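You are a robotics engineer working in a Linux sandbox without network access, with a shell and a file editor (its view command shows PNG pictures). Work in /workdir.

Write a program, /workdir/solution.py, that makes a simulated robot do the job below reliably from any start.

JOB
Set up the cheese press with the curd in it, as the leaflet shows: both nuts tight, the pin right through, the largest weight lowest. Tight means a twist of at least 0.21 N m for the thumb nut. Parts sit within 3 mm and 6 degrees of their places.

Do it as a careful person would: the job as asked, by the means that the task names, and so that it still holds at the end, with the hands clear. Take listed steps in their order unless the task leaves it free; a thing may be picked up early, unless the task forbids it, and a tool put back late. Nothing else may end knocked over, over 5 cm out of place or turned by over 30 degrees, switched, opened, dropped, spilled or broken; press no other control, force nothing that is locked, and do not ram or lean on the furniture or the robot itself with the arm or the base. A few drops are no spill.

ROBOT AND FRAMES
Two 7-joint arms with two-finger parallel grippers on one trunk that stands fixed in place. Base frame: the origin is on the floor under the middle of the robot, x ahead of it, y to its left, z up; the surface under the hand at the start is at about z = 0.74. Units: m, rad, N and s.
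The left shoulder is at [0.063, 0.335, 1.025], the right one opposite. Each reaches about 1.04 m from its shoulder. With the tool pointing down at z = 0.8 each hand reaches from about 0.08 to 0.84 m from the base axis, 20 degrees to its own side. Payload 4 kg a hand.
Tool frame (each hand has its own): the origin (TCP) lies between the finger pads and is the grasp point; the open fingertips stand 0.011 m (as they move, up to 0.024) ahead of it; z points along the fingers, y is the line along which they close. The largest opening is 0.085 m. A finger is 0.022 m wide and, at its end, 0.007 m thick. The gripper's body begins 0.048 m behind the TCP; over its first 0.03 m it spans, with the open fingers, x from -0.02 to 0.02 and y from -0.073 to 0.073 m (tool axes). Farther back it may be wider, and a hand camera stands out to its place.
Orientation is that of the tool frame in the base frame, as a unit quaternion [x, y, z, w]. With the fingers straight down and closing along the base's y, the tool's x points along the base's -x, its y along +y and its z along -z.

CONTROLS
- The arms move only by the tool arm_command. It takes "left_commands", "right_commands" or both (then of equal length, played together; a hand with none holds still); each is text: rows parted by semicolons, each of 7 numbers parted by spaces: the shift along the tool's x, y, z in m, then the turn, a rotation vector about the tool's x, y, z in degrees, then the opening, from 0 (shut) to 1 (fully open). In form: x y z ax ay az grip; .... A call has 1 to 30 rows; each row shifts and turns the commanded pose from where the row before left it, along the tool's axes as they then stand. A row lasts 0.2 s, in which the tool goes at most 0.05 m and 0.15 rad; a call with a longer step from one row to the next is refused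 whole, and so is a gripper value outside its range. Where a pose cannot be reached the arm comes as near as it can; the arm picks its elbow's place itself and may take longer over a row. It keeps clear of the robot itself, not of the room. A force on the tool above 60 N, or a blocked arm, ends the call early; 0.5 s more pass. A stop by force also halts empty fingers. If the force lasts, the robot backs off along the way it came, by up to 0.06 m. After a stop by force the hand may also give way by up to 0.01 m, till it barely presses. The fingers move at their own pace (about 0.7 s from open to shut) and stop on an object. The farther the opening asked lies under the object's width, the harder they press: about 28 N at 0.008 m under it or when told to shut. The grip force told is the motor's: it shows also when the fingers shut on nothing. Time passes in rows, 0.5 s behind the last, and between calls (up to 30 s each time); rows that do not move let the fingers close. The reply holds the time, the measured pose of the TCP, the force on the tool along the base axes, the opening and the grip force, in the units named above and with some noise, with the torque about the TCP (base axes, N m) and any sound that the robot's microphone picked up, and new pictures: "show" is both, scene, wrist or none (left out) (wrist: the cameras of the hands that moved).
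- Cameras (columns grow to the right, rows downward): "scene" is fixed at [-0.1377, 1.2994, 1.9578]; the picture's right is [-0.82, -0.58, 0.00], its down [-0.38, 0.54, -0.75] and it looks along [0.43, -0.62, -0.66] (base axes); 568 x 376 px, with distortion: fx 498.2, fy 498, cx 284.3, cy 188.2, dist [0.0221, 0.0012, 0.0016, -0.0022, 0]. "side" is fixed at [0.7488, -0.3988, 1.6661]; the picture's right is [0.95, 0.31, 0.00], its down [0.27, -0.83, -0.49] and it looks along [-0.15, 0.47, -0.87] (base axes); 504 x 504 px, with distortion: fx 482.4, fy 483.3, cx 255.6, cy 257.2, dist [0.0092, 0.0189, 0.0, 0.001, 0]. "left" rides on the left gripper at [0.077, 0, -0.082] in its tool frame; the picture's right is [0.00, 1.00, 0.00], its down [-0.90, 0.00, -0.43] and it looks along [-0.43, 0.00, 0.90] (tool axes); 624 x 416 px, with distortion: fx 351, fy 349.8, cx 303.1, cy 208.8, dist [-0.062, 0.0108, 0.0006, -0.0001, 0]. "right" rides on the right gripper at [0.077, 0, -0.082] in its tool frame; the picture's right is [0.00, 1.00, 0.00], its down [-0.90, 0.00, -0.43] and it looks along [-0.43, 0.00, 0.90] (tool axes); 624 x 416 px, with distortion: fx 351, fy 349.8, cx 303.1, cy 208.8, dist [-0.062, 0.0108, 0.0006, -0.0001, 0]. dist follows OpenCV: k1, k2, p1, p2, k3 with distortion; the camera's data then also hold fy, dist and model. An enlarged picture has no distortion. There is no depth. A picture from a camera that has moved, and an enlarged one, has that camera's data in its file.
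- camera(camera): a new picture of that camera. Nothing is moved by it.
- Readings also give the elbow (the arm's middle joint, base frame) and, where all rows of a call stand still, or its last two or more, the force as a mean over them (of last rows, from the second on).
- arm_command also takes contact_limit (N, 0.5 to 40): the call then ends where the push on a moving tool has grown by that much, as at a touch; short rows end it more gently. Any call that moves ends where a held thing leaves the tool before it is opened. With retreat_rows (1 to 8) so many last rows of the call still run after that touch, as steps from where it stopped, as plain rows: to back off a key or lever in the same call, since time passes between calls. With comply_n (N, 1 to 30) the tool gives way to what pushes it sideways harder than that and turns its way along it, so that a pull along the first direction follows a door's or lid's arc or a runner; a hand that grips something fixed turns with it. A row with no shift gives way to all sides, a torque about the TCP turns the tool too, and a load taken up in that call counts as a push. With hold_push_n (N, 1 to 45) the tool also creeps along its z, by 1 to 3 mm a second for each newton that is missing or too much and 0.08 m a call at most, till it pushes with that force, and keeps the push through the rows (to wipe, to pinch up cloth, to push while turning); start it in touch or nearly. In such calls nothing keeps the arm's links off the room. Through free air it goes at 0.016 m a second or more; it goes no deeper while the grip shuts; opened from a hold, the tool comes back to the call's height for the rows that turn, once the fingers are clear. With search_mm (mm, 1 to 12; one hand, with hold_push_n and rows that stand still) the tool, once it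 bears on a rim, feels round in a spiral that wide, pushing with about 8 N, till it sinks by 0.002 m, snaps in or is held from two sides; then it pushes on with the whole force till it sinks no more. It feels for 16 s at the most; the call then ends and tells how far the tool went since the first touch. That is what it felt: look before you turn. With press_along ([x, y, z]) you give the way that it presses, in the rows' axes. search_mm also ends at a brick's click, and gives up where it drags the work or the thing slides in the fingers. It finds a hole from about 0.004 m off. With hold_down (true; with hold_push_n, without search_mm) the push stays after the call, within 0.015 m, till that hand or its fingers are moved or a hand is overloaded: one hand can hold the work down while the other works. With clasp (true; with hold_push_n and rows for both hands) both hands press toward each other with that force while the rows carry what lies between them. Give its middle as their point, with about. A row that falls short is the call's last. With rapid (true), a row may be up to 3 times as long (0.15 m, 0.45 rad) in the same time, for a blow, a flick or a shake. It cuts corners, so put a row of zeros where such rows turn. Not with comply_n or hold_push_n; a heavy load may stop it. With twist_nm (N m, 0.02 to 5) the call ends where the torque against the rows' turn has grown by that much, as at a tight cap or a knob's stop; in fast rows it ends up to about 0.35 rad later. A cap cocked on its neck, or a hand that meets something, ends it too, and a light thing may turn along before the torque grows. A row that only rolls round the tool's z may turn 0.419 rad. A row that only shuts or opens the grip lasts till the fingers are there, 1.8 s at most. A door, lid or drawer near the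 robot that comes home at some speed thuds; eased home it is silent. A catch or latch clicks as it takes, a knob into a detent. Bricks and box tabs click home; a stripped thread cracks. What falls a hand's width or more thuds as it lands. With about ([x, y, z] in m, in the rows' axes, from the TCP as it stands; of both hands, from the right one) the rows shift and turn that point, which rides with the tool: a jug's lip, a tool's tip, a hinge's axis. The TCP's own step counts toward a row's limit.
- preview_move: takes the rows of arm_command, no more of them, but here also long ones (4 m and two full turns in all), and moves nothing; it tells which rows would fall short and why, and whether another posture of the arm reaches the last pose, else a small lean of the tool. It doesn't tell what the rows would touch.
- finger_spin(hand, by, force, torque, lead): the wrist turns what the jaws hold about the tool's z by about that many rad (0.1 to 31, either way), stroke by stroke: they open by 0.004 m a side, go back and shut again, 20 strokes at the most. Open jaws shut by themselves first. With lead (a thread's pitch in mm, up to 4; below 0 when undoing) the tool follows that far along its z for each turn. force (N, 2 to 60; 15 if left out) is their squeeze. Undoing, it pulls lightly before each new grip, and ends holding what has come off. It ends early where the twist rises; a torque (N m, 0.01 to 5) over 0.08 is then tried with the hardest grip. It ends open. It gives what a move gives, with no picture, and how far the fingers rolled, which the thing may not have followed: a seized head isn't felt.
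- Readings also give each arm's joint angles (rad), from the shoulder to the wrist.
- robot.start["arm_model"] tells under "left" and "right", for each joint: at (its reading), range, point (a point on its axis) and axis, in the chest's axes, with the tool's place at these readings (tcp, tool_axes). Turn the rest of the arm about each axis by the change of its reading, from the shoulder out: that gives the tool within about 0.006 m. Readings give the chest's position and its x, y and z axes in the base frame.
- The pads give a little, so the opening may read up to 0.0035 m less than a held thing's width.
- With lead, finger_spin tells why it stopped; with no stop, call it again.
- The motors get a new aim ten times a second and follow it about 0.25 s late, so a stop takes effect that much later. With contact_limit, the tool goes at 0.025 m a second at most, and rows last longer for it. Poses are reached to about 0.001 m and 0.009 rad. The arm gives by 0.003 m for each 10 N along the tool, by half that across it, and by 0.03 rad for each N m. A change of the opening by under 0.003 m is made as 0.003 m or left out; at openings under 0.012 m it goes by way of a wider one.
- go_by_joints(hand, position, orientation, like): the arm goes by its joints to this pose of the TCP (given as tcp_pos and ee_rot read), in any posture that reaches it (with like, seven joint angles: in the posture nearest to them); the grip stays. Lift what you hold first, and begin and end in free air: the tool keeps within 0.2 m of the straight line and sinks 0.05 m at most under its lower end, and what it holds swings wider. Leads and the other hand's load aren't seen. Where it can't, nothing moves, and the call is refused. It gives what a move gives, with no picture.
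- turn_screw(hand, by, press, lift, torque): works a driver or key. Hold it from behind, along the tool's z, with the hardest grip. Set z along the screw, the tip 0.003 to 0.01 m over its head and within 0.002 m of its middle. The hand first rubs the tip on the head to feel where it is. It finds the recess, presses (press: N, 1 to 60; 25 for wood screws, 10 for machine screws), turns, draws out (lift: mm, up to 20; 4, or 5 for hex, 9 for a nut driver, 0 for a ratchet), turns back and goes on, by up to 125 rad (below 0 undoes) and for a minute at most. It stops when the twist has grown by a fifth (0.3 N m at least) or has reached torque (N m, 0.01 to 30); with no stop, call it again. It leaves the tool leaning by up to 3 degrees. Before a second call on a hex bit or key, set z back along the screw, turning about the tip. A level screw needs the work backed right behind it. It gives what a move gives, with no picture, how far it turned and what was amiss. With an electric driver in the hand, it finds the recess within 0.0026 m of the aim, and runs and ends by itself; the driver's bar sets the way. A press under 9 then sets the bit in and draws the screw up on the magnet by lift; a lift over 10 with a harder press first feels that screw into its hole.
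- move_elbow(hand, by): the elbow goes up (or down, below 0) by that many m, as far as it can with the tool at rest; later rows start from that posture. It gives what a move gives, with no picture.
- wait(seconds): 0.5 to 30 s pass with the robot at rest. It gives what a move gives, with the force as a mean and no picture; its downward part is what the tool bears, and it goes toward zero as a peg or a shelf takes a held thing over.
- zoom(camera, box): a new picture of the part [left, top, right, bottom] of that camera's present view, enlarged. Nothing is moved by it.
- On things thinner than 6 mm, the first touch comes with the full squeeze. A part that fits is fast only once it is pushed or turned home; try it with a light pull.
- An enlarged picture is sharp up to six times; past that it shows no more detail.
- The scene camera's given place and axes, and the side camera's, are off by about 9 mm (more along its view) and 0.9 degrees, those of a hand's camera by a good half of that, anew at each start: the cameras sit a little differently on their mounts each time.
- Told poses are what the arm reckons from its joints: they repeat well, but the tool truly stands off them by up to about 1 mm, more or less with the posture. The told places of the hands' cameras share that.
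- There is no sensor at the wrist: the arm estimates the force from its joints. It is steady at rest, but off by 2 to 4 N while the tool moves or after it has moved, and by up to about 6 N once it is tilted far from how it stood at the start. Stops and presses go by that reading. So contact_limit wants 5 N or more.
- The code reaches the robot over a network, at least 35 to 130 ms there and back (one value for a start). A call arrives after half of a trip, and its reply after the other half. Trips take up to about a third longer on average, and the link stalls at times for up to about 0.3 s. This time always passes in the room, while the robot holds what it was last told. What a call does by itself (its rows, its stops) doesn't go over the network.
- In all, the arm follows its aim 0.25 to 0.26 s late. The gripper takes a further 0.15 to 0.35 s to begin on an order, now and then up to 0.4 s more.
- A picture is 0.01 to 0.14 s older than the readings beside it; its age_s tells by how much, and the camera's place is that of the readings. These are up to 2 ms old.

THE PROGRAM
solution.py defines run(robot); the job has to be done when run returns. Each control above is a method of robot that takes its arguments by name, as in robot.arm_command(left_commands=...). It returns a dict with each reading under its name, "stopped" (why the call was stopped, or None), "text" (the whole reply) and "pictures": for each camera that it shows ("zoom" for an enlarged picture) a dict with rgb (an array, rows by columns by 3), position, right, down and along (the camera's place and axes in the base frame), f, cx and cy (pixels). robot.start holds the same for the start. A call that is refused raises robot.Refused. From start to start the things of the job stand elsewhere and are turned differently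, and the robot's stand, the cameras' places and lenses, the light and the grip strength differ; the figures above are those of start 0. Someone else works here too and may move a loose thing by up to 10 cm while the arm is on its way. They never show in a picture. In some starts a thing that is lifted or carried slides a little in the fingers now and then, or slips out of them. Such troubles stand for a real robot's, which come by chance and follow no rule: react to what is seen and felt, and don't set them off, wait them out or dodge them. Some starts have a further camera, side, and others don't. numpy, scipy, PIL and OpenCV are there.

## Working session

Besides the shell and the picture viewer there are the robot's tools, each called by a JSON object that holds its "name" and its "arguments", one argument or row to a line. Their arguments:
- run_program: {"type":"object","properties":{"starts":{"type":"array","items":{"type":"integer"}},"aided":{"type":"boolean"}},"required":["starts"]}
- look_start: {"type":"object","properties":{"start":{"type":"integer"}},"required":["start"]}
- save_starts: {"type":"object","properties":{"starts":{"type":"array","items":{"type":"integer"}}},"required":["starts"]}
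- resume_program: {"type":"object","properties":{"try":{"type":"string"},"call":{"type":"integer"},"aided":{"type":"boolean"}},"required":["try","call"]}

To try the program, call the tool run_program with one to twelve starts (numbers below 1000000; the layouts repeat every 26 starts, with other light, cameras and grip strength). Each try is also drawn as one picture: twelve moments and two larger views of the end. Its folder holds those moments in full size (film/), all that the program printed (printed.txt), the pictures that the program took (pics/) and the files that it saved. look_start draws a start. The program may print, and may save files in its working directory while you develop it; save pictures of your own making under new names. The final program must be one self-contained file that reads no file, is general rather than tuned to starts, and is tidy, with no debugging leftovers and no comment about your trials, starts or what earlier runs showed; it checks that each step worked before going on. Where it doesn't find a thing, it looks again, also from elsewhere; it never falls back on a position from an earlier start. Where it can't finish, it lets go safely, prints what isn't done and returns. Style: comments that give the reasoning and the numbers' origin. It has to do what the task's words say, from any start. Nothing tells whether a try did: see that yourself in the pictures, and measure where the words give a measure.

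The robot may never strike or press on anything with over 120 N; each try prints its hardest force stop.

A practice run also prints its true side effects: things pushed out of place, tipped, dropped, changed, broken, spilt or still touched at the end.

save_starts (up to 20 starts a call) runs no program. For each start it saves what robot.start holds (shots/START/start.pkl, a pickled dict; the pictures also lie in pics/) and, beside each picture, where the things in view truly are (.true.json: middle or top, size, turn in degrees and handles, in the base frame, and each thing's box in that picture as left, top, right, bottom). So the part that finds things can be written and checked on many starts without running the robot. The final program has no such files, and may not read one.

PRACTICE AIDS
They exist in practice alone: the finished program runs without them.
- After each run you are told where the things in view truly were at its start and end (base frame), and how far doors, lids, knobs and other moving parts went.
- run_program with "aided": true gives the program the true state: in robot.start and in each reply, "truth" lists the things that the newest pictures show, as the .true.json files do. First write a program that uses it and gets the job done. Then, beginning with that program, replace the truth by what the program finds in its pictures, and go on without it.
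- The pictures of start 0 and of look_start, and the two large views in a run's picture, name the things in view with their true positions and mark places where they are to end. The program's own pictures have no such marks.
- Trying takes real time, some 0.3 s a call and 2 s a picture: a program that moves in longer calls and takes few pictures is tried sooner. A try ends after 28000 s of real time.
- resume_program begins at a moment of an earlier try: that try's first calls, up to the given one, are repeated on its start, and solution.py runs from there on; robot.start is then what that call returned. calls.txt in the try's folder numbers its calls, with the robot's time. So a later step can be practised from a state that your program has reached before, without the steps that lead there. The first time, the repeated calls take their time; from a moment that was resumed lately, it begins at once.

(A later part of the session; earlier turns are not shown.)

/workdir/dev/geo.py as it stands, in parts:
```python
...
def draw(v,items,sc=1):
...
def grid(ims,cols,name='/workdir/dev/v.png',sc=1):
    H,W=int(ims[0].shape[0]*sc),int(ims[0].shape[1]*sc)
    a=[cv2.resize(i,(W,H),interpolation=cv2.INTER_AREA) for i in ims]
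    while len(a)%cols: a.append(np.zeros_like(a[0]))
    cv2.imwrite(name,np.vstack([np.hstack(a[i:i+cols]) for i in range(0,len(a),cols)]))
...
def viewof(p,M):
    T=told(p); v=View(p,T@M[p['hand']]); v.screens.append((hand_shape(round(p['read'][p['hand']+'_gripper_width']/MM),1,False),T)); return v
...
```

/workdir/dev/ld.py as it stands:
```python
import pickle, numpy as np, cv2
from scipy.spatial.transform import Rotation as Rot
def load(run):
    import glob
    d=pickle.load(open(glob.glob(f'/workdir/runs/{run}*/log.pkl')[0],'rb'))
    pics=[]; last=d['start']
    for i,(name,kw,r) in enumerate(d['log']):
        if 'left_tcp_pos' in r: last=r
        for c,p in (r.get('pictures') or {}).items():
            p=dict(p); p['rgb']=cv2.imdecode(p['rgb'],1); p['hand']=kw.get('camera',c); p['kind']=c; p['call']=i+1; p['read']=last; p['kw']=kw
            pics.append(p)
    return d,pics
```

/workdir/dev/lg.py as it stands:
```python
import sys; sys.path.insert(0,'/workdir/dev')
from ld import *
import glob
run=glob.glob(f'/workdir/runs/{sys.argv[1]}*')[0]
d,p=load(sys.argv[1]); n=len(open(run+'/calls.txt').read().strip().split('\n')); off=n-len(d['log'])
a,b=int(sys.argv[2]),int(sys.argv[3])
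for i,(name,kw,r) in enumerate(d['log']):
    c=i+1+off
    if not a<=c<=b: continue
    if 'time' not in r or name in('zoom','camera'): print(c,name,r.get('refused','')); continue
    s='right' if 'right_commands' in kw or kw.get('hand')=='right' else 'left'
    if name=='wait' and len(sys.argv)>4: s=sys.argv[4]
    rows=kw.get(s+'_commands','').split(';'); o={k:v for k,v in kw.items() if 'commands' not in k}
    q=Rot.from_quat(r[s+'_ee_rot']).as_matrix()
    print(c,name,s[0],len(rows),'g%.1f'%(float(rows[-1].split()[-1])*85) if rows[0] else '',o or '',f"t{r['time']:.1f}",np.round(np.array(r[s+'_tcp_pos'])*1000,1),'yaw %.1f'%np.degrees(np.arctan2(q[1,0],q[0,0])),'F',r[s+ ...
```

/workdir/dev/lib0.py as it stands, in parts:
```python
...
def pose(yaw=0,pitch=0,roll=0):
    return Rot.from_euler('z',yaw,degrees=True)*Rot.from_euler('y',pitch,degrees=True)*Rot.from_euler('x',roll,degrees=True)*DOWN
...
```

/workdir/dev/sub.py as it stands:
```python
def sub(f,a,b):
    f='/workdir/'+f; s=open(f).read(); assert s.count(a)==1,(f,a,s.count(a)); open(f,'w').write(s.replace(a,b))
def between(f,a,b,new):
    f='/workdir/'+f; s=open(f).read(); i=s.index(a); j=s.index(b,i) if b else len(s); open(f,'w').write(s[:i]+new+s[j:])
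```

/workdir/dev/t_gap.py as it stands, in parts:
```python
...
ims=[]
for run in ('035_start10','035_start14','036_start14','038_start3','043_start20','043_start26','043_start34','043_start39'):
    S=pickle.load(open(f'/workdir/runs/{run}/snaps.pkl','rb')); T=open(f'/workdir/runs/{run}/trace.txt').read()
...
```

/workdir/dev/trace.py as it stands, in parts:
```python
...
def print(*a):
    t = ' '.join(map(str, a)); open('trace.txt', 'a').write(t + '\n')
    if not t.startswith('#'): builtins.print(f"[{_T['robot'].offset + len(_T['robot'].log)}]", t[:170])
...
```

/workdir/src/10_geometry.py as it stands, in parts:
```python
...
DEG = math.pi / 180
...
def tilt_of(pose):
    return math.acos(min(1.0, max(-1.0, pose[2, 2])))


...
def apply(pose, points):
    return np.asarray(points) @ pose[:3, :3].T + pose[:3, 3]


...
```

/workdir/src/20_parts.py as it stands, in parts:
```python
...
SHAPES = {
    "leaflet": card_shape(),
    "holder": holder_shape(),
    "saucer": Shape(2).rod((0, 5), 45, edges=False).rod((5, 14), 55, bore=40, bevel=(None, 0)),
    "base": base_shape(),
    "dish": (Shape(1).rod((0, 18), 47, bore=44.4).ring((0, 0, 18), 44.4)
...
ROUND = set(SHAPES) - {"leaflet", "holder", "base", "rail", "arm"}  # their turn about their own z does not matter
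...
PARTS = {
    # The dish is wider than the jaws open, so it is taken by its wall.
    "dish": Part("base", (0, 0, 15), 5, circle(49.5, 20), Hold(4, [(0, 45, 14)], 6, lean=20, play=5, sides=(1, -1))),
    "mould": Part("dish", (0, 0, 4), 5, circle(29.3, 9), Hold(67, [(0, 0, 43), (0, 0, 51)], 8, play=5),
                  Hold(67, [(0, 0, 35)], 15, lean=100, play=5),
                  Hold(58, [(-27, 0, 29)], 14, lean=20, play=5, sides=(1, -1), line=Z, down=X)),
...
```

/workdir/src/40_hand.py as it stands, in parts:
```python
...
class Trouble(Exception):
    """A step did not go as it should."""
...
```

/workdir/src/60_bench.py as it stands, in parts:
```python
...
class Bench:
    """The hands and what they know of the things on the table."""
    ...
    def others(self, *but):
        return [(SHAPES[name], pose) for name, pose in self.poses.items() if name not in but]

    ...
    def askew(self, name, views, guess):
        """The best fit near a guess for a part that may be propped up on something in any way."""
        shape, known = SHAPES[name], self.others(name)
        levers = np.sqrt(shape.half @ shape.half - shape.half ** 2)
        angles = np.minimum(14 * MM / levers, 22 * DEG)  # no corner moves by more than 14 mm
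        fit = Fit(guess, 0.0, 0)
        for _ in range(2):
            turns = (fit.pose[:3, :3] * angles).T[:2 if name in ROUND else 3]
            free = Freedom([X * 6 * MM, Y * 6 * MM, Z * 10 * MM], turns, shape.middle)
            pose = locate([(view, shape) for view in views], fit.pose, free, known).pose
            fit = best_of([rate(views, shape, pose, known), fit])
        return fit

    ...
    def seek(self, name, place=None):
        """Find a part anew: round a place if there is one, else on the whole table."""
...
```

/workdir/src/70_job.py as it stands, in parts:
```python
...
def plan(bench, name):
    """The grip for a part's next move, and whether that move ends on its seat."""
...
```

```bash
cd /workdir; cat dev/tg.py | head -30; ls runs/047_start20 | head -40; ls runs/047_start20/*643* 2>/dev/null; grep -n "joints" runs/047_start20/trace.txt | cut -c1-200
```

```text
import sys,glob,cv2,numpy as np
run=glob.glob(f'/workdir/runs/{sys.argv[1]}*')[0]
fs=[]
for a in sys.argv[2:]:
    fs+=sorted(glob.glob(f'{run}/t{int(a):03d}_*.jpg')) if a.isdigit() else sorted(glob.glob(f'{run}/{a}'))
ims=[cv2.resize(cv2.imread(f),(624,416),interpolation=cv2.INTER_AREA) for f in fs]
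cols=2 if len(ims)<=4 else 3
if cols==3: ims=[cv2.resize(i,(500,333),interpolation=cv2.INTER_AREA) for i in ims]
cols=min(cols,len(ims))
while len(ims)%cols: ims.append(np.zeros_like(ims[0]))
cv2.imwrite('/workdir/dev/v.png',np.vstack([np.hstack(ims[i:i+cols]) for i in range(0,len(ims),cols)])); print([f.split('/')[-1] for f in fs])
calls.txt
film
film.png
log.pkl
pics
printed.txt
snaps.pkl
solution.py
t001_614_held_pin.jpg
t002_614_measure_rail.jpg
t003_616_held_pin.jpg
t004_631_measure_base.jpg
t005_643_measure_pin.jpg
t006_643_measure_pin.jpg
t007_643_measure_pin.jpg
t008_649_measure_pin.jpg
t009_649_measure_pin.jpg
t010_649_measure_pin.jpg
t011_673_measure_pin.jpg
t012_673_measure_pin.jpg
t013_673_measure_pin.jpg
t014_679_measure_pin.jpg
t015_679_measure_pin.jpg
t016_679_measure_pin.jpg
t017_688_measure_base.jpg
t018_700_measure_pin.jpg
t019_700_measure_pin.jpg
t020_700_measure_pin.jpg
t021_706_measure_pin.jpg
t022_706_measure_pin.jpg
t023_706_measure_pin.jpg
t024_730_measure_pin.jpg
t025_730_measure_pin.jpg
t026_730_measure_pin.jpg
t027_736_measure_pin.jpg
t028_736_measure_pin.jpg
t029_736_measure_pin.jpg
t030_742_measure_pin.jpg
t031_742_measure_pin.jpg
t032_742_measure_pin.jpg
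runs/047_start20/t005_643_measure_pin.jpg
runs/047_start20/t006_643_measure_pin.jpg
runs/047_start20/t007_643_measure_pin.jpg
69:#680 joints : left [-0.1 0.7 -0.7 1.6 1.0 0.8 -1.1] [-0.4 -0.0 -0.7 -0.1 1.0 0.4 -0.8] 80.9
121:#733 joints : left [-0.2 0.8 -0.7 1.8 1.4 0.6 -1.5] [-0.5 0.1 -0.7 -0.0 1.4 0.4 -1.2] 1.0
137:#739 joints : left [-0.1 0.7 -0.7 1.9 1.4 0.6 -1.6] [-0.5 0.1 -0.7 -0.0 1.4 0.3 -1.2] 0.8
182:#769 joints : left [-0.1 0.8 -0.8 1.9 1.5 0.7 -1.6] [-0.5 0.2 -0.8 -0.0 1.5 0.4 -1.2] 1.1
211:#779 joints : left [-1.0 0.7 -1.5 1.3 0.8 1.5 -0.3] [-0.7 0.4 -1.5 -0.0 0.8 0.2 -0.6] 1.2
212:#787 joints : left [-1.3 0.7 -1.5 1.4 0.7 1.6 -0.5] [-0.8 0.4 -1.5 -0.0 0.7 0.2 -0.6] 1.0
229:#805 joints : left [-0.2 0.8 -0.9 1.8 1.5 0.8 -1.6] [-0.6 0.2 -0.9 -0.0 1.5 0.5 -1.2] 1.1
246:#811 joints : left [-0.1 0.9 -1.0 1.8 1.5 0.9 -1.6] [-0.6 0.3 -1.0 -0.0 1.5 0.6 -1.1] 0.8
304:#859 joints : left [-0.1 0.9 -0.9 1.9 1.5 0.8 -1.7] [-0.6 0.2 -0.9 -0.0 1.5 0.5 -1.2] 0.7
319:#865 joints : left [-0.2 0.9 -1.0 1.9 1.6 0.9 -1.6] [-0.6 0.3 -1.0 -0.0 1.6 0.6 -1.3] 0.8
334:#871 joints : left [-0.1 0.7 -0.9 2.0 1.5 0.7 -1.7] [-0.6 0.2 -0.9 -0.0 1.5 0.5 -1.3] 0.6
347:#875 joints : left [-1.1 0.8 -1.5 1.3 0.9 1.5 -0.2] [-0.7 0.4 -1.5 -0.0 0.9 0.3 -0.7] 1.4
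348:#883 joints : left [-1.3 0.8 -1.5 1.4 0.8 1.6 -0.6] [-0.8 0.4 -1.5 -0.0 0.8 0.3 -0.7] 1.2
350:#892 joints : right [0.3 0.5 1.2 1.5 -0.5 1.5 0.6] [0.8 0.2 1.2 0.0 -0.5 0.1 0.5] 3.4
367:#901 joints : left [-0.2 0.8 -0.9 2.1 1.7 0.8 -1.8] [-0.6 0.2 -0.9 -0.0 1.7 0.6 -1.4] 0.8
401:#925 joints : left [-0.1 0.9 -0.9 1.8 1.5 0.8 -1.7] [-0.6 0.2 -0.9 -0.0 1.5 0.6 -1.2] 0.4
415:#931 joints : left [-0.2 0.9 -1.0 1.9 1.6 0.9 -1.6] [-0.6 0.3 -1.0 -0.0 1.6 0.6 -1.2] 0.3
430:#937 joints : left [-0.0 0.7 -0.8 2.0 1.5 0.8 -1.8] [-0.6 0.2 -0.8 -0.0 1.5 0.5 -1.3] 0.8
444:#943 joints : left [-0.1 0.8 -0.9 2.0 1.5 0.8 -1.7] [-0.6 0.2 -0.9 -0.0 1.5 0.5 -1.3] 0.3
457:#947 joints : left [-1.0 0.7 -1.6 1.3 0.8 1.6 -0.4] [-0.7 0.4 -1.6 -0.0 0.8 0.3 -0.7] 0.5
458:#949 joints : left [-0.8 0.9 -1.4 1.1 1.0 1.4 -0.3] [-0.5 0.4 -1.4 -0.0 1.0 0.3 -0.6] 0.5
459:#953 joints : left [-0.3 0.7 -1.4 1.3 0.8 1.6 -0.9] [-0.7 0.4 -1.4 -0.0 0.8 0.3 -0.6] 1.0
460:#955 joints : left [-1.3 0.8 -1.6 1.4 0.8 1.7 -0.6] [-0.8 0.5 -1.6 -0.0 0.8 0.3 -0.7] 1.0
478:#971 joints : left [0.2 1.1 -1.0 1.4 1.5 1.1 -1.6] [-0.5 0.3 -1.0 -0.0 1.5 0.6 -0.9] 1.2
479:#973 joints : left [0.0 1.0 -1.1 1.6 1.5 1.1 -1.5] [-0.6 0.3 -1.1 -0.0 1.5 0.6 -1.0] 0.4
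480:#975 joints : left [-0.1 1.0 -1.1 1.7 1.6 1.0 -1.6] [-0.6 0.3 -1.1 -0.0 1.6 0.6 -1.1] 0.5
495:#979 joints : left [-0.0 0.8 -0.9 1.9 1.5 0.9 -1.7] [-0.6 0.2 -0.9 -0.0 1.5 0.6 -1.2] 1.4
527:#1003 joints : left [-0.2 0.8 -0.9 1.9 1.5 0.8 -1.6] [-0.6 0.2 -0.9 -0.0 1.5 0.5 -1.2] 0.4
542:#1009 joints : left [-0.2 0.8 -1.0 2.0 1.6 0.9 -1.7] [-0.6 0.3 -1.0 -0.0 1.6 0.6 -1.3] 0.9
556:#1015 joints : left [-0.1 0.8 -1.1 2.0 1.6 0.9 -1.8] [-0.7 0.3 -1.1 -0.0 1.6 0.7 -1.3] 0.5
570:#1019 joints : left [-1.1 0.8 -1.6 1.3 0.9 1.5 -0.3] [-0.7 0.5 -1.6 -0.0 0.9 0.3 -0.7] 1.1
571:#1021 joints : left [-0.6 1.0 -1.4 0.7 1.1 1.5 -0.1] [-0.3 0.3 -1.4 -0.0 1.1 0.2 -0.4] 0.7
572:#1025 joints : left [-0.4 0.8 -1.4 1.1 0.9 1.7 -0.8] [-0.6 0.4 -1.4 -0.0 0.9 0.3 -0.6] 0.6
573:#1027 joints : left [-1.3 0.8 -1.6 1.4 0.8 1.7 -0.6] [-0.8 0.5 -1.6 -0.0 0.8 0.3 -0.7] 1.6
575:#1041 joints : left [-0.5 0.9 -1.4 1.3 1.1 1.4 -0.7] [-0.6 0.4 -1.4 -0.0 1.1 0.4 -0.7] 0.4
592:#1045 joints : left [-0.4 1.0 -1.2 2.0 1.7 0.9 -1.6] [-0.7 0.4 -1.2 -0.0 1.7 0.8 -1.3] 0.3
```

```bash
cd /workdir; python dev/lg.py 047 645 1200 | grep -n -i "force\|stopp\|block" | cut -c1-300; python dev/lg.py 047 708 716 | cut -c1-260; python dev/tg.py 047 5 6 7 24
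```

```text
69:714 arm_command l 9 g27.0  t1646.8 [653.4 167.5 930.4] yaw 0.1 F [-1.6, -2.7, -0.4] T [0.07, -0.26, -0.02] w27.2 0.0 stopped in row 9 (left hand): the force on the tool passed its limit at 96 N (the readings are from after the stop); the commanded pose is now the measured one {'stops so far': '1,
708 arm_command l 10 g27.0  t1627.7 [617.2 155.5 854.7] yaw -0.0 F [-1.4, -0.5, -1.2] T [0.13, 0.01, 0.09] w26.8 0.0  
709 zoom 
710 arm_command l 5 g27.0  t1629.6 [584.8 212.6 847.3] yaw -0.3 F [-0.4, -0.5, -1.2] T [0.1, -0.08, -0.12] w26.8 0.0  
711 zoom 
712 arm_command l 5 g27.0  t1631.7 [618.2 269.5 855.3] yaw -0.1 F [0.2, -0.5, -1.2] T [0.15, 0.13, -0.15] w26.8 0.1  
713 zoom 
714 arm_command l 9 g27.0  t1646.8 [653.4 167.5 930.4] yaw 0.1 F [-1.6, -2.7, -0.4] T [0.07, -0.26, -0.02] w27.2 0.0 stopped in row 9 (left hand): the force on the tool passed its limit at 96 N (the readings are from after the stop); the commanded pose is now 
715 arm_command l 1 g27.0  t1648.0 [653.4 168.7 930.5] yaw 0.1 F [0.9, 0.0, 2.3] T [-0.12, 0.24, -0.13] w27.6 0.1  {'stops so far': '1, the hardest at 96 N'}
716 arm_command l 5 g27.0  t1649.5 [653.5 168.9 974. ] yaw 0.1 F [-0.1, 0.1, -1.6] T [0.02, -0.01, -0.05] w27.2 0.0  {'stops so far': '1, the hardest at 96 N'}
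['t005_643_measure_pin.jpg', 't006_643_measure_pin.jpg', 't007_643_measure_pin.jpg', 't024_730_measure_pin.jpg']
```

View /workdir/dev/v.png

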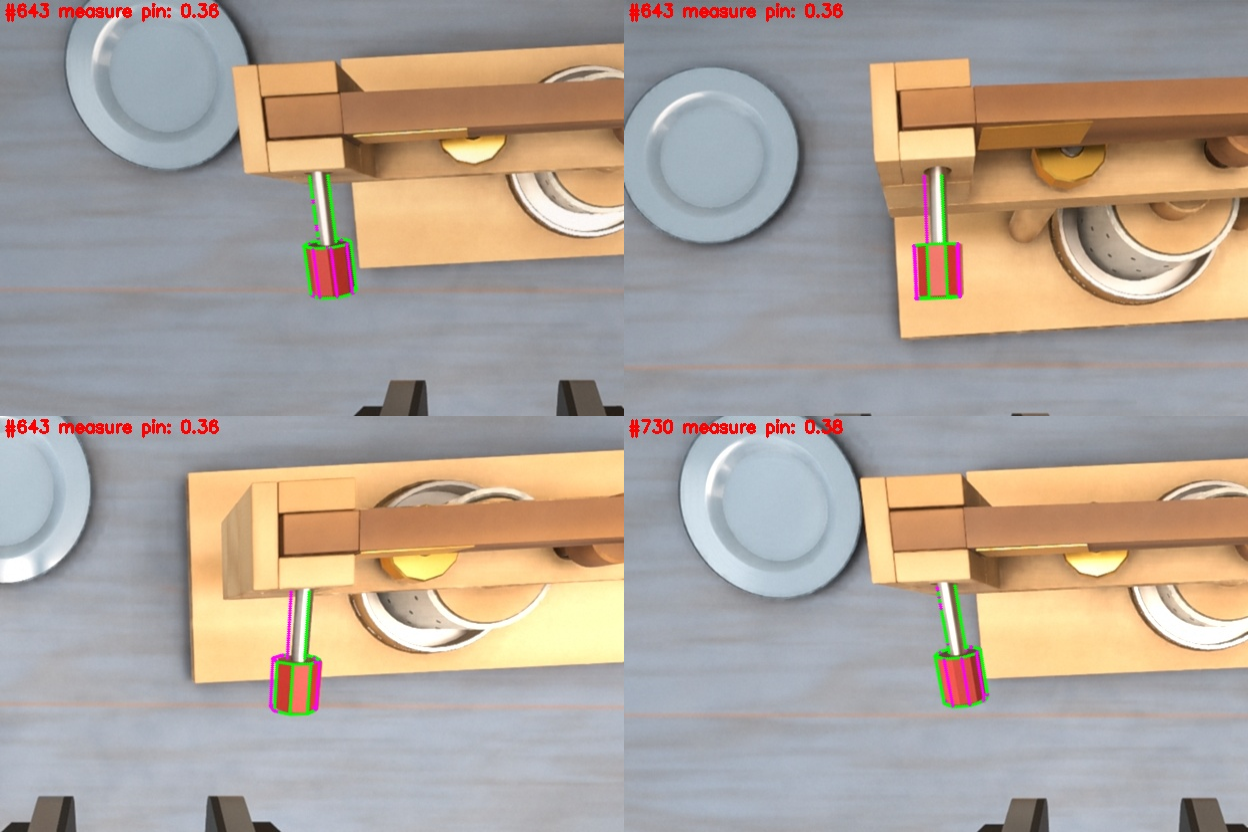

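```bash
cd /workdir; cat dev/t_cu.py; cat dev/ld.py; cat dev/src.py; cat dev/log.py; python dev/lg.py 047 620 646 | cut -c1-150
```

```text
exec(open('/workdir/dev/t_pin.py').read().split("if __name__")[0])
import time
run,snap,a=sys.argv[1],sys.argv[2],int(sys.argv[3]); n=snap.rstrip('+')
B,d,pics=benchof(run,snap); M={h.side:h.mount for h in B.hands}
ps=[p for p in pics if p['call']>a]; vs=[viewof(p,M) for p in ps[:6]]; print([p['call'] for p in ps[:6]])
sets=[vs[:3],vs[3:]]; B.around=lambda *a: sets.pop(0); t0=time.time()
def sw(): raise Trouble('sweep')
B.sweep=sw
def trace(k,n,f,*a):
    if k=='survey': print('  %.2f'%f.support,f.seen,apply(f.pose,SHAPES[n].middle)*1000,'yaw %.0f tilt %.0f'%(yaw_of(f.pose)/DEG,tilt_of(f.pose)/DEG),'%.0fs'%(time.time()-t0))
B.seek(n,B.places[n]); P=B.poses[n]; print('chosen',apply(P,SHAPES[n].middle)*1000,'tilt %.0f'%(tilt_of(P)/DEG))
grid([draw(v,[(SHAPES[n],P,B.others(n))]) for v in vs[3:]],3,sc=.8); o=''
for k in range(4):
    try: g,direct=plan(B,n)
    except Trouble as e: o+=' FAIL'; break
    o+=f' [{g.hand.side[0]} hold{PARTS[n].holds.index(g.hold)} {g.cost:.0f} -> tilt {tilt_of(g.put)/DEG:.0f}{" SEAT" if direct else ""}]'; B.poses[n]=g.put
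    if direct: break
print(o,'%.0fs'%(time.time()-t0))
import pickle, numpy as np, cv2
from scipy.spatial.transform import Rotation as Rot
def load(run):
    import glob
    d=pickle.load(open(glob.glob(f'/workdir/runs/{run}*/log.pkl')[0],'rb'))
    pics=[]; last=d['start']
    for i,(name,kw,r) in enumerate(d['log']):
        if 'left_tcp_pos' in r: last=r
        for c,p in (r.get('pictures') or {}).items():
            p=dict(p); p['rgb']=cv2.imdecode(p['rgb'],1); p['hand']=kw.get('camera',c); p['kind']=c; p['call']=i+1; p['read']=last; p['kw']=kw
            pics.append(p)
    return d,pics
import glob
for _f in sorted(glob.glob('/workdir/src/*.py')):
    exec(compile(open(_f).read(), _f, 'exec'))

class Log:
    """Development only: records every call and reply."""
    def __init__(self, robot):
        self._r = robot; self.start = robot.start; self.Refused = robot.Refused; self.log = []; self.offset = 0
    def __getattr__(self, name):
        f = getattr(self._r, name)
        def call(**kw):
            try:
                r = f(**kw)
            except self._r.Refused as e:
                self.log.append((name, kw, {'refused': str(e)})); raise
            d = dict(r)
            if d.get('pictures'):
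                d['pictures'] = {c: {k: (v if k != 'rgb' else cv2.imencode('.jpg', v, [cv2.IMWRITE_JPEG_QUALITY, 97, cv2.IMWRITE_JPEG_SAMPLING_FACTOR, cv2.IMWRITE_JPEG_SAMPLING_FACTOR_444])[1]) for k, v in p.items()} for c, p in d['pictures'].items()}
            self.log.append((name, kw, d))
            return r
        return call
    def save(self):
        import pickle
        pickle.dump({'start': self.start, 'log': self.log}, open('log.pkl', 'wb'))
646 arm_command l 2 g3.0  t1452.9 [604.  197.6 931.8] yaw 3.5 F [0.1, -1.2, -0.9] T [0.38, 0.21, -0.05] w14.9 26.6  
```

```bash
cd /workdir; sed -n 1,25p dev/t_pin.py; python - <<'P'
import pickle
S=pickle.load(open('/workdir/runs/047_start20/snaps.pkl','rb')); print({k:v['call'] for k,v in S.items()})
P
```

```text
exec(open('/workdir/dev/geo.py').read())
def trace(*a): pass
class R: pass
def benchof(run,snap='dish'):
    d,pics=load(run); s=pickle.load(open(glob.glob(f'/workdir/runs/{run}/snaps.pkl')[0],'rb'))[snap]
    r=R(); r.start=d['start']; B=Bench(r); vars(B).update(s['bench'])
    for h,e in zip(B.hands,s['hands']): h.mount=e['mount']
    return B,d,pics
if __name__=='__main__':
  for i in (10,13,22,24,25):
    B,d,pics=benchof(f'032_start{i}'); W=B.poses; n='pin'
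    for k in list(PARTS)[:9]: W[k]=seat_of(B,k)
    part=PARTS[n]; P=W[n]; rel=inverse(W['holder'])@P
    print(i,n,'at',P[:3,3]*1000,'axis',P[:3,2],'in holder',rel[:3,3]*1000,rel[:3,2])
    for P in (W[n],seat_of(B,n)):
      floor = apply(P, SHAPES[n].wires)[:, 2].min(); rows=[]
      for spot,lean,side in itertools.product(part.spots,part.leans,part.sides):
        for pose in alike(n,P):
            tool=pose@pinch(part,spot,lean,side,[(-pose[2,:3],apply(pose,spot)[2]-floor-2.3*MM),(part.down,part.dip)])
            e=min(effort(h,tool,.07*Z)[0] for h in B.hands)
            if tool[2,2]<-.5:
                sh=hand_shape(round(part.opening/MM),2)
                c={k:clearance(sh,tool,[(SHAPES[k],v)],.01)*1000 for k,v in W.items()}; c['table']=clearance(sh,tool,[TABLE_TOP],.01)*1000
                k=min(c,key=c.get); rows.append((e<math.inf,round(c[k],1),k,round(e,1),round(lean/DEG),side,round(min(h.posture(tool).stretch for h in B.hands),3)))
      print('   ',sorted(rows,reverse=True)[:2], 'least stretch', min(r[-1] for r in rows))
{'pin': 611, 'pin+': 631, 'pin++': 688, 'pin+++': 748, 'pin++++': 820, 'pin+++++': 844, 'pin++++++': 910, 'pin+++++++': 988}
```

```bash
cd /workdir; cat > dev/t_hang.py <<'E'
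exec(open('/workdir/dev/geo.py').read())
import time
def trace(k,n,f=None,*a):
    if k=='survey': print('  %.2f'%f.support,f.seen,np.round(apply(f.pose,SHAPES[n].middle)*1000,1),'axis',np.round(f.pose[:3,2],2),'roll %.0f'%(math.asin(f.pose[2,1])/DEG))
class R: pass
d0,_=load('043_start20'); d,pics=load('047')
S=pickle.load(open('/workdir/runs/047_start20/snaps.pkl','rb'))
for snap,a in (('pin+',631),('pin++',688),('pin++++',820)):
    s=S[snap]; r=R(); r.start=d0['start']; B=Bench(r); vars(B).update(s['bench'])
    for h,e in zip(B.hands,s['hands']): h.mount=e['mount']
    M={h.side:h.mount for h in B.hands}
    ps=[p for p in pics if p['call']+611>a]; vs=[viewof(p,M) for p in ps[:6]]; print(snap,[p['call']+611 for p in ps[:6]])
    sets=[vs[:3],vs[3:]]
    def ar(*a):
        if not sets: raise Trouble('more')
        return sets.pop(0)
    B.around=ar
    def sw(): raise Trouble('sweep')
    B.sweep=sw; n='pin'; B.poses.pop(n,None)
    try: B.seek(n,B.places[n])
    except Trouble as e: print(e); continue
    P=B.poses[n]; print('chosen',apply(P,SHAPES[n].middle)*1000,'tilt %.0f'%(tilt_of(P)/DEG))
    grid([draw(v,[(SHAPES[n],P,B.others(n))]) for v in vs[3:]],3,sc=.8)
    try: g,direct=plan(B,n); print(g.hand.side,PARTS[n].holds.index(g.hold),g.cost,direct)
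    except Trouble as e: print(e)
E
python - <<'P'
exec(open('dev/sub.py').read())
sub('src/60_bench.py','''            turns = (fit.pose[:3, :3] * angles).T[:2 if name in ROUND else 3]
''','''            turns = (fit.pose[:3, :3] * angles).T[:2 if name in ROUND - {"pin"} else 3]  # the pin's head has flats
''')
P
time python dev/t_hang.py
```

```text
pin+ [633, 635, 637, 639, 641, 643]
  0.58 845 [670.8 201.9 905.2] axis [0.99 0.02 0.15] roll 0
  0.35 120 [684.8 201.7 757. ] axis [-0.99 -0.04 -0.14] roll -0
  0.28 259 [721.5 203.5 769.1] axis [0.97 0.05 0.23] roll -0
  0.44 72 [668.5 206.7 747.9] axis [-0.99 -0.11 -0.  ] roll 1
  0.38 173 [668.9 209.5 752.1] axis [-1.   -0.04 -0.05] roll 0
  0.63 825 [670.8 201.6 904.1] axis [0.99 0.02 0.13] roll -12
  0.26 366 [683.6 197.3 764.9] axis [-0.97 -0.01 -0.23] roll 8
  0.43 217 [719.9 197.6 776.6] axis [0.98 0.01 0.22] roll -10
  0.42 72 [668.7 204.4 744.8] axis [-0.99 -0.14  0.07] roll 2
  0.31 250 [668.8 210.5 753. ] axis [-1.   -0.06 -0.08] roll -12
chosen [670.81 201.56 904.1 ] tilt 82
left 0 0.549173897708719 True
pin++ [690, 692, 694, 696, 698, 700]
  0.49 824 [680.4 191.2 905.4] axis [0.98 0.07 0.17] roll -0
  0.33 74 [679.  151.5 750.3] axis [-1.   -0.    0.04] roll 0
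  0.26 24 [741.4 185.2 747.8] axis [0.97 0.05 0.23] roll -0
  0.35 54 [732.6 191.8 754.6] axis [-0.93 -0.06  0.35] roll -0
  0.28 247 [656.2 151.3 750.9] axis [-1.   -0.    0.07] roll 1
  0.76 829 [680.1 191.3 904.7] axis [0.98 0.08 0.21] roll -23
  0.19 380 [678.6 163.5 758.5] axis [-0.99  0.13  0.  ] roll -54
  0.43 48 [743.4 185.1 740.2] axis [0.97 0.04 0.25] roll 0
  0.61 94 [747.  193.5 740.4] axis [-0.97 -0.04 -0.26] roll -1
  0.38 238 [656.2 152.9 732.4] axis [-1.    0.    0.08] roll 1
chosen [680.08 191.32 904.75] tilt 78
left 0 0.7522747021819178 True
pin++++ [822, 824, 826, 828, 830, 832]
  0.52 827 [698.2 226.5 905.1] axis [ 0.98 -0.08  0.18] roll -0
  0.31 163 [711.7 226.4 759.1] axis [-0.98  0.1  -0.15] roll 0
  0.33 236 [747.7 218.6 771.1] axis [ 0.97 -0.12  0.22] roll 0
  0.27 549 [708.9 218.4 770. ] axis [-0.97  0.08 -0.23] roll 1
  0.32 193 [711.8 226.5 759.5] axis [-0.98  0.1  -0.19] roll -0
  0.75 816 [697.9 226.5 904.7] axis [ 0.98 -0.09  0.19] roll 9
  0.29 581 [707.4 218.4 773.4] axis [-0.99  0.09 -0.07] roll 17
  0.42 287 [746.4 222.4 778.4] axis [ 0.97 -0.1   0.23] roll -3
  0.30 514 [709.  218.2 768.8] axis [-0.97  0.09 -0.23] roll 59
  0.36 99 [712.3 222.8 755.1] axis [-0.98  0.11 -0.16] roll 4
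chosen [697.91 226.54 904.66] tilt 79
left 0 0.7032898709784927 True
real	2m1.291s
user	3m7.473s
sys	0m0.825s
```

```bash
cd /workdir; dev/b; head -1 dev/x_exp.py
```

```text
2045 solution.py
MODE='drop'
```

{"name": "resume_program", "arguments": {
  "try": "043_start20",
  "call": 645
}}

```text
start 20: the program ran to its end; ended at 2325 s after 267 calls; force stops 1, the hardest at 69 N; side effects: none; picture: runs/048_start20/film.png
truly, at the start (base frame, m): cheese press base middle [0.738, 0.076, 0.812], turned -85.0 degrees; whey dish middle [0.517, 0.484, 0.749], turned -53.0 degrees; cheese mould middle [0.654, 0.524, 0.769], turned -15.0 degrees; round of curd middle [0.752, 0.342, 0.766], turned -89.0 degrees; wooden follower middle [0.648, 0.364, 0.754], turned -176.0 degrees; head rail middle [0.5, 0.024, 0.772], turned 77.0 degrees; press plunger middle [0.658, -0.212, 0.771], turned 153.0 degrees; press arm middle [0.605, 0.05, 0.769], turned -92.0 degrees; pivot pin middle [0.733, -0.247, 0.747], turned -129.0 degrees; large iron weight middle [0.662, -0.325, 0.746], turned 170.0 degrees; middle iron weight middle [0.61, -0.147, 0.746], turned 99.0 degrees; small iron weight middle [0.569, -0.251, 0.746], turned -81.0 degrees; thumb nut middle [0.568, 0.325, 0.747], turned 7.0 degrees; thumb nut middle [0.527, -0.156, 0.747], turned -42.0 degrees; pin holder middle [0.764, -0.19, 0.753], turned -72.0 degrees
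truly, at the end (base frame, m): cheese press base middle [0.717, 0.072, 0.812], turned -90.0 degrees; whey dish middle [0.716, 0.091, 0.764], turned -112.0 degrees; cheese mould middle [0.715, 0.091, 0.788], turned -61.0 degrees; wooden follower middle [0.715, 0.091, 0.82], turned 156.0 degrees; head rail middle [0.717, 0.118, 0.887], turned -90.0 degrees; press plunger middle [0.717, 0.091, 0.865], turned 169.0 degrees; press arm middle [0.72, 0.068, 0.924], turned -89.0 degrees; pivot pin middle [0.723, 0.209, 0.767], turned -86.0 degrees; large iron weight middle [0.662, -0.325, 0.746], turned 170.0 degrees; middle iron weight middle [0.61, -0.147, 0.746], turned 99.0 degrees; small iron weight middle [0.569, -0.251, 0.746], turned -81.0 degrees; thumb nut middle [0.717, 0.156, 0.876], turned -29.0 degrees; thumb nut middle [0.717, 0.028, 0.876], turned -56.0 degrees; curd saucer middle [0.752, 0.342, 0.747], turned -89.0 degrees; leaflet middle [0.958, 0.194, 0.873], turned -89.0 degrees
[624] the left hand lost what it held; looking again
[659] the fingers did not close on the pin; looking again
[694] the fingers did not close on the pin; looking again
[727] the right hand did not get through: stopped in row 10 (right hand): the force on the tool passed its limit at 69 N (the readings are from after the stop); the commanded p
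[763] the fingers did not close on the pin; looking again
[798] the fingers did not close on the pin; looking again
[833] the fingers did not close on the pin; looking again
[869] the fingers did not close on the pin; looking again
[878] GAVE UP the pin could not be put in
```

```bash
cd /workdir; grep -v "survey" runs/048_start20/trace.txt | cut -c1-200 | head -90
```

```text
#614 held pin: 0.85 296 [-0.2 0.4 -0.4] [0.0 0.2 0.0] z 231.7 tilt 90.1
#614 measure rail: 0.74 321 [0.2 -0.2 0.0] [0.0 0.0 0.1] z 115.0 tilt 0.0
#616 held pin: 0.83 293 [-0.0 0.0 -0.0] [-0.0 -0.2 -0.0] z 167.1 tilt 90.3
#621 over pin: t 1463 off [0.4 -0.6 0.8] [-0.2 -0.3 -0.1] F [-0.9 -0.5 -1.6] w 14.9 sq 27 
the left hand lost what it held; looking again
#633 measure base: 0.75 1499 [4.3 1.6 0.0] [0.0 0.0 -1.7] z 0.0 tilt 0.0
#645 measure pin: 0.70 793 [-0.9 -0.6 -0.4] [-0.3 1.7 -0.3] z 27.8 tilt 89.8
#645 measure pin: 0.70 793 [-0.9 -0.6 -0.4] [-0.3 1.7 -0.3] z 27.8 tilt 89.8
#645 measure pin: 0.70 793 [-0.9 -0.6 -0.4] [-0.3 1.7 -0.3] z 27.8 tilt 89.8
#651 measure pin: 0.69 839 [0.0 -0.0 0.2] [-0.0 -0.1 -0.1] z 28.0 tilt 89.7
#651 measure pin: 0.69 839 [0.0 -0.0 0.2] [-0.0 -0.1 -0.1] z 28.0 tilt 89.7
#651 measure pin: 0.69 839 [0.0 -0.0 0.2] [-0.0 -0.1 -0.1] z 28.0 tilt 89.7
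#651 plan pin: right direct cost 14.2 lean 45 take [636.9 35.9 47.0] put [657.4 49.7 52.8]
#655 measure pin: 0.75 338 [0.4 0.7 -4.0] [-0.4 4.0 -0.0] z 24.7 tilt 93.8
#657 measure pin: 0.79 618 [0.0 0.0 2.9] [0.3 -3.1 -0.1] z 27.0 tilt 90.6
#658 at pin: t 1587 off [-0.5 0.2 0.2] [-0.2 0.0 -0.0] F [2.2 -0.5 2.4] w 26.4 sq 0 
#659 shut pin: t 1588 off [-0.5 0.2 0.1] [-0.2 0.0 -0.0] F [2.2 -0.4 2.4] w 3.2 sq 0 
the fingers did not close on the pin; looking again
#662 joints : right [0.2 0.5 1.1 1.5 -0.4 1.5 0.5] [0.7 0.2 1.1 0.0 -0.4 0.1 0.4] 3.7
#668 measure base: 0.73 1579 [0.7 0.1 0.0] [0.0 0.0 -0.1] z 0.0 tilt 0.0
#680 measure pin: 0.71 817 [-0.4 -0.0 1.7] [0.5 -4.0 1.4] z 27.7 tilt 89.7
#680 measure pin: 0.71 817 [-0.4 -0.0 1.7] [0.5 -4.0 1.4] z 27.7 tilt 89.7
#680 measure pin: 0.71 817 [-0.4 -0.0 1.7] [0.5 -4.0 1.4] z 27.7 tilt 89.7
#686 measure pin: 0.71 847 [0.2 0.1 0.7] [0.1 -0.2 -0.0] z 28.4 tilt 89.5
#686 measure pin: 0.71 847 [0.2 0.1 0.7] [0.1 -0.2 -0.0] z 28.4 tilt 89.5
#686 measure pin: 0.71 847 [0.2 0.1 0.7] [0.1 -0.2 -0.0] z 28.4 tilt 89.5
#686 plan pin: right direct cost 14.4 lean 45 take [637.3 36.1 47.2] put [658.4 49.9 52.9]
#690 measure pin: 0.79 342 [0.0 1.1 -0.4] [0.3 -3.3 0.0] z 27.4 tilt 86.2
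#692 measure pin: 0.67 718 [-1.7 -0.1 1.7] [-0.4 4.2 0.6] z 29.8 tilt 90.4
#693 at pin: t 1708 off [0.6 -0.0 -0.2] [-0.1 0.1 0.3] F [1.6 -2.1 2.9] w 27.2 sq 0 
#694 shut pin: t 1709 off [0.5 -0.0 -0.2] [-0.1 0.1 0.3] F [1.7 -2.1 2.9] w 2.4 sq 0 
the fingers did not close on the pin; looking again
#703 measure base: 0.81 1591 [-0.0 0.2 0.0] [0.0 0.0 -0.0] z 0.0 tilt 0.0
#715 measure pin: 0.72 810 [-1.0 0.4 0.8] [0.2 -2.2 1.8] z 28.0 tilt 89.0
#715 measure pin: 0.72 810 [-1.0 0.4 0.8] [0.2 -2.2 1.8] z 28.0 tilt 89.0
#715 measure pin: 0.72 810 [-1.0 0.4 0.8] [0.2 -2.2 1.8] z 28.0 tilt 89.0
#721 measure pin: 0.69 813 [-0.1 0.1 -0.2] [-0.0 0.5 -0.2] z 27.9 tilt 89.5
#721 measure pin: 0.69 813 [-0.1 0.1 -0.2] [-0.0 0.5 -0.2] z 27.9 tilt 89.5
#721 measure pin: 0.69 813 [-0.1 0.1 -0.2] [-0.0 0.5 -0.2] z 27.9 tilt 89.5
#721 plan pin: right direct cost 11.5 lean 30 take [685.2 48.0 -137.3] put [711.9 68.2 -131.6]
#725 joints : right [1.0 1.1 0.2 0.9 0.2 0.8 2.2] [0.1 -0.0 0.2 0.0 0.2 -0.0 -0.1] 3.6
#726 measure pin: 0.83 310 [1.5 1.2 -2.3] [-0.2 2.1 -0.0] z 26.0 tilt 91.7
#727 joints : right [0.9 1.1 0.2 0.7 0.2 1.0 2.3] [0.1 -0.1 0.2 -0.0 0.2 0.0 -0.1] 70.9
the right hand did not get through: stopped in row 10 (right hand): the force on the tool passed its limit at 69 N (the readings are from after the stop); the commanded pose is now the measured one; l
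#731 joints : right [0.2 0.4 1.0 1.5 -0.4 1.4 0.5] [0.7 0.1 1.0 0.0 -0.4 0.1 0.4] 3.5
#737 measure base: 0.66 1593 [5.9 3.1 0.0] [0.0 0.0 -1.7] z 0.0 tilt 0.0
#749 measure pin: 0.72 822 [-0.6 -0.1 1.2] [-0.4 -1.3 0.0] z 27.7 tilt 88.9
#749 measure pin: 0.72 822 [-0.6 -0.1 1.2] [-0.4 -1.3 0.0] z 27.7 tilt 88.9
#749 measure pin: 0.72 822 [-0.6 -0.1 1.2] [-0.4 -1.3 0.0] z 27.7 tilt 88.9
#755 measure pin: 0.72 825 [-0.1 0.2 0.1] [0.1 0.6 0.5] z 27.9 tilt 89.5
#755 measure pin: 0.72 825 [-0.1 0.2 0.1] [0.1 0.6 0.5] z 27.9 tilt 89.5
#755 measure pin: 0.72 825 [-0.1 0.2 0.1] [0.1 0.6 0.5] z 27.9 tilt 89.5
#755 plan pin: right direct cost 14.4 lean 45 take [649.3 38.0 48.3] put [673.5 53.1 54.5]
#759 measure pin: 0.78 358 [-1.3 0.4 1.2] [-0.1 0.8 -0.2] z 29.3 tilt 90.3
#761 measure pin: 0.81 659 [0.8 0.1 -0.9] [0.2 -2.1 -0.0] z 28.1 tilt 88.2
#762 at pin: t 1951 off [0.0 -0.0 0.2] [-0.1 0.2 -0.1] F [1.5 -0.3 3.4] w 27.6 sq 0 
#763 shut pin: t 1952 off [-0.1 0.1 0.3] [-0.1 0.2 -0.1] F [1.4 -0.2 3.4] w 3.2 sq 0 
the fingers did not close on the pin; looking again
#772 measure base: 0.82 1598 [-0.5 -0.6 0.0] [0.0 0.0 -0.0] z 0.0 tilt 0.0
#784 measure pin: 0.72 804 [-0.7 0.6 1.5] [0.1 -1.6 1.4] z 27.2 tilt 89.6
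#784 measure pin: 0.72 804 [-0.7 0.6 1.5] [0.1 -1.6 1.4] z 27.2 tilt 89.6
#784 measure pin: 0.72 804 [-0.7 0.6 1.5] [0.1 -1.6 1.4] z 27.2 tilt 89.6
#790 measure pin: 0.70 853 [-0.1 -0.0 1.4] [0.0 -0.2 -0.1] z 28.6 tilt 89.4
#790 measure pin: 0.70 853 [-0.1 -0.0 1.4] [0.0 -0.2 -0.1] z 28.6 tilt 89.4
#790 measure pin: 0.70 853 [-0.1 -0.0 1.4] [0.0 -0.2 -0.1] z 28.6 tilt 89.4
#790 plan pin: right direct cost 14.4 lean 45 take [649.9 38.3 48.6] put [672.9 53.1 54.6]
#793 joints : right [1.3 1.3 1.0 1.1 -0.5 0.5 -0.7] [0.4 0.2 1.0 0.0 -0.5 -0.1 0.2] 3.7
#794 measure pin: 0.78 358 [-1.3 0.6 0.8] [-0.1 0.8 -0.1] z 29.5 tilt 90.2
#796 measure pin: 0.82 657 [0.9 0.0 -1.2] [0.1 -2.0 -0.0] z 28.0 tilt 88.2
#797 at pin: t 2068 off [0.1 0.3 -0.2] [0.0 0.1 0.2] F [1.8 -2.0 4.2] w 27.2 sq 0 
#798 shut pin: t 2069 off [0.1 0.3 -0.2] [0.0 0.1 0.2] F [1.8 -2.0 4.2] w 2.4 sq 0 
the fingers did not close on the pin; looking again
#801 joints : right [0.2 0.4 1.1 1.5 -0.4 1.5 0.5] [0.7 0.1 1.1 0.0 -0.4 0.1 0.4] 3.4
#807 measure base: 0.75 1586 [0.2 0.3 0.0] [0.0 0.0 -0.1] z 0.0 tilt 0.0
#819 measure pin: 0.72 827 [-1.1 0.6 4.4] [0.0 -1.2 0.6] z 27.8 tilt 89.6
#819 measure pin: 0.72 827 [-1.1 0.6 4.4] [0.0 -1.2 0.6] z 27.8 tilt 89.6
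#819 measure pin: 0.72 827 [-1.1 0.6 4.4] [0.0 -1.2 0.6] z 27.8 tilt 89.6
#825 measure pin: 0.71 827 [0.0 0.2 -0.2] [-0.1 0.4 0.2] z 27.7 tilt 90.0
#825 measure pin: 0.71 827 [0.0 0.2 -0.2] [-0.1 0.4 0.2] z 27.7 tilt 90.0
#825 measure pin: 0.71 827 [0.0 0.2 -0.2] [-0.1 0.4 0.2] z 27.7 tilt 90.0
#825 plan pin: right direct cost 14.0 lean 45 take [651.4 38.4 48.4] put [673.8 53.3 54.6]
#829 measure pin: 0.80 344 [-0.1 0.7 0.3] [0.3 -3.9 -0.1] z 27.3 tilt 86.1
#831 measure pin: 0.79 718 [-1.1 -0.1 0.9] [-0.3 4.1 0.1] z 28.9 tilt 90.2
#832 at pin: t 2188 off [0.6 -0.3 0.4] [0.0 -0.2 -0.3] F [0.4 -1.1 3.9] w 27.2 sq 0 
#833 shut pin: t 2189 off [0.6 -0.4 0.3] [0.0 -0.2 -0.3] F [0.3 -1.1 3.8] w 2.7 sq 0 
the fingers did not close on the pin; looking again
#836 joints : right [0.2 0.4 1.1 1.5 -0.4 1.5 0.5] [0.7 0.1 1.1 0.0 -0.4 0.1 0.4] 4.8
#842 measure base: 0.83 1589 [-0.1 0.1 0.0] [0.0 0.0 0.1] z 0.0 tilt 0.0
#854 measure pin: 0.73 855 [-0.9 0.3 2.5] [-0.1 -0.9 0.2] z 28.2 tilt 89.7
#854 measure pin: 0.73 855 [-0.9 0.3 2.5] [-0.1 -0.9 0.2] z 28.2 tilt 89.7
```

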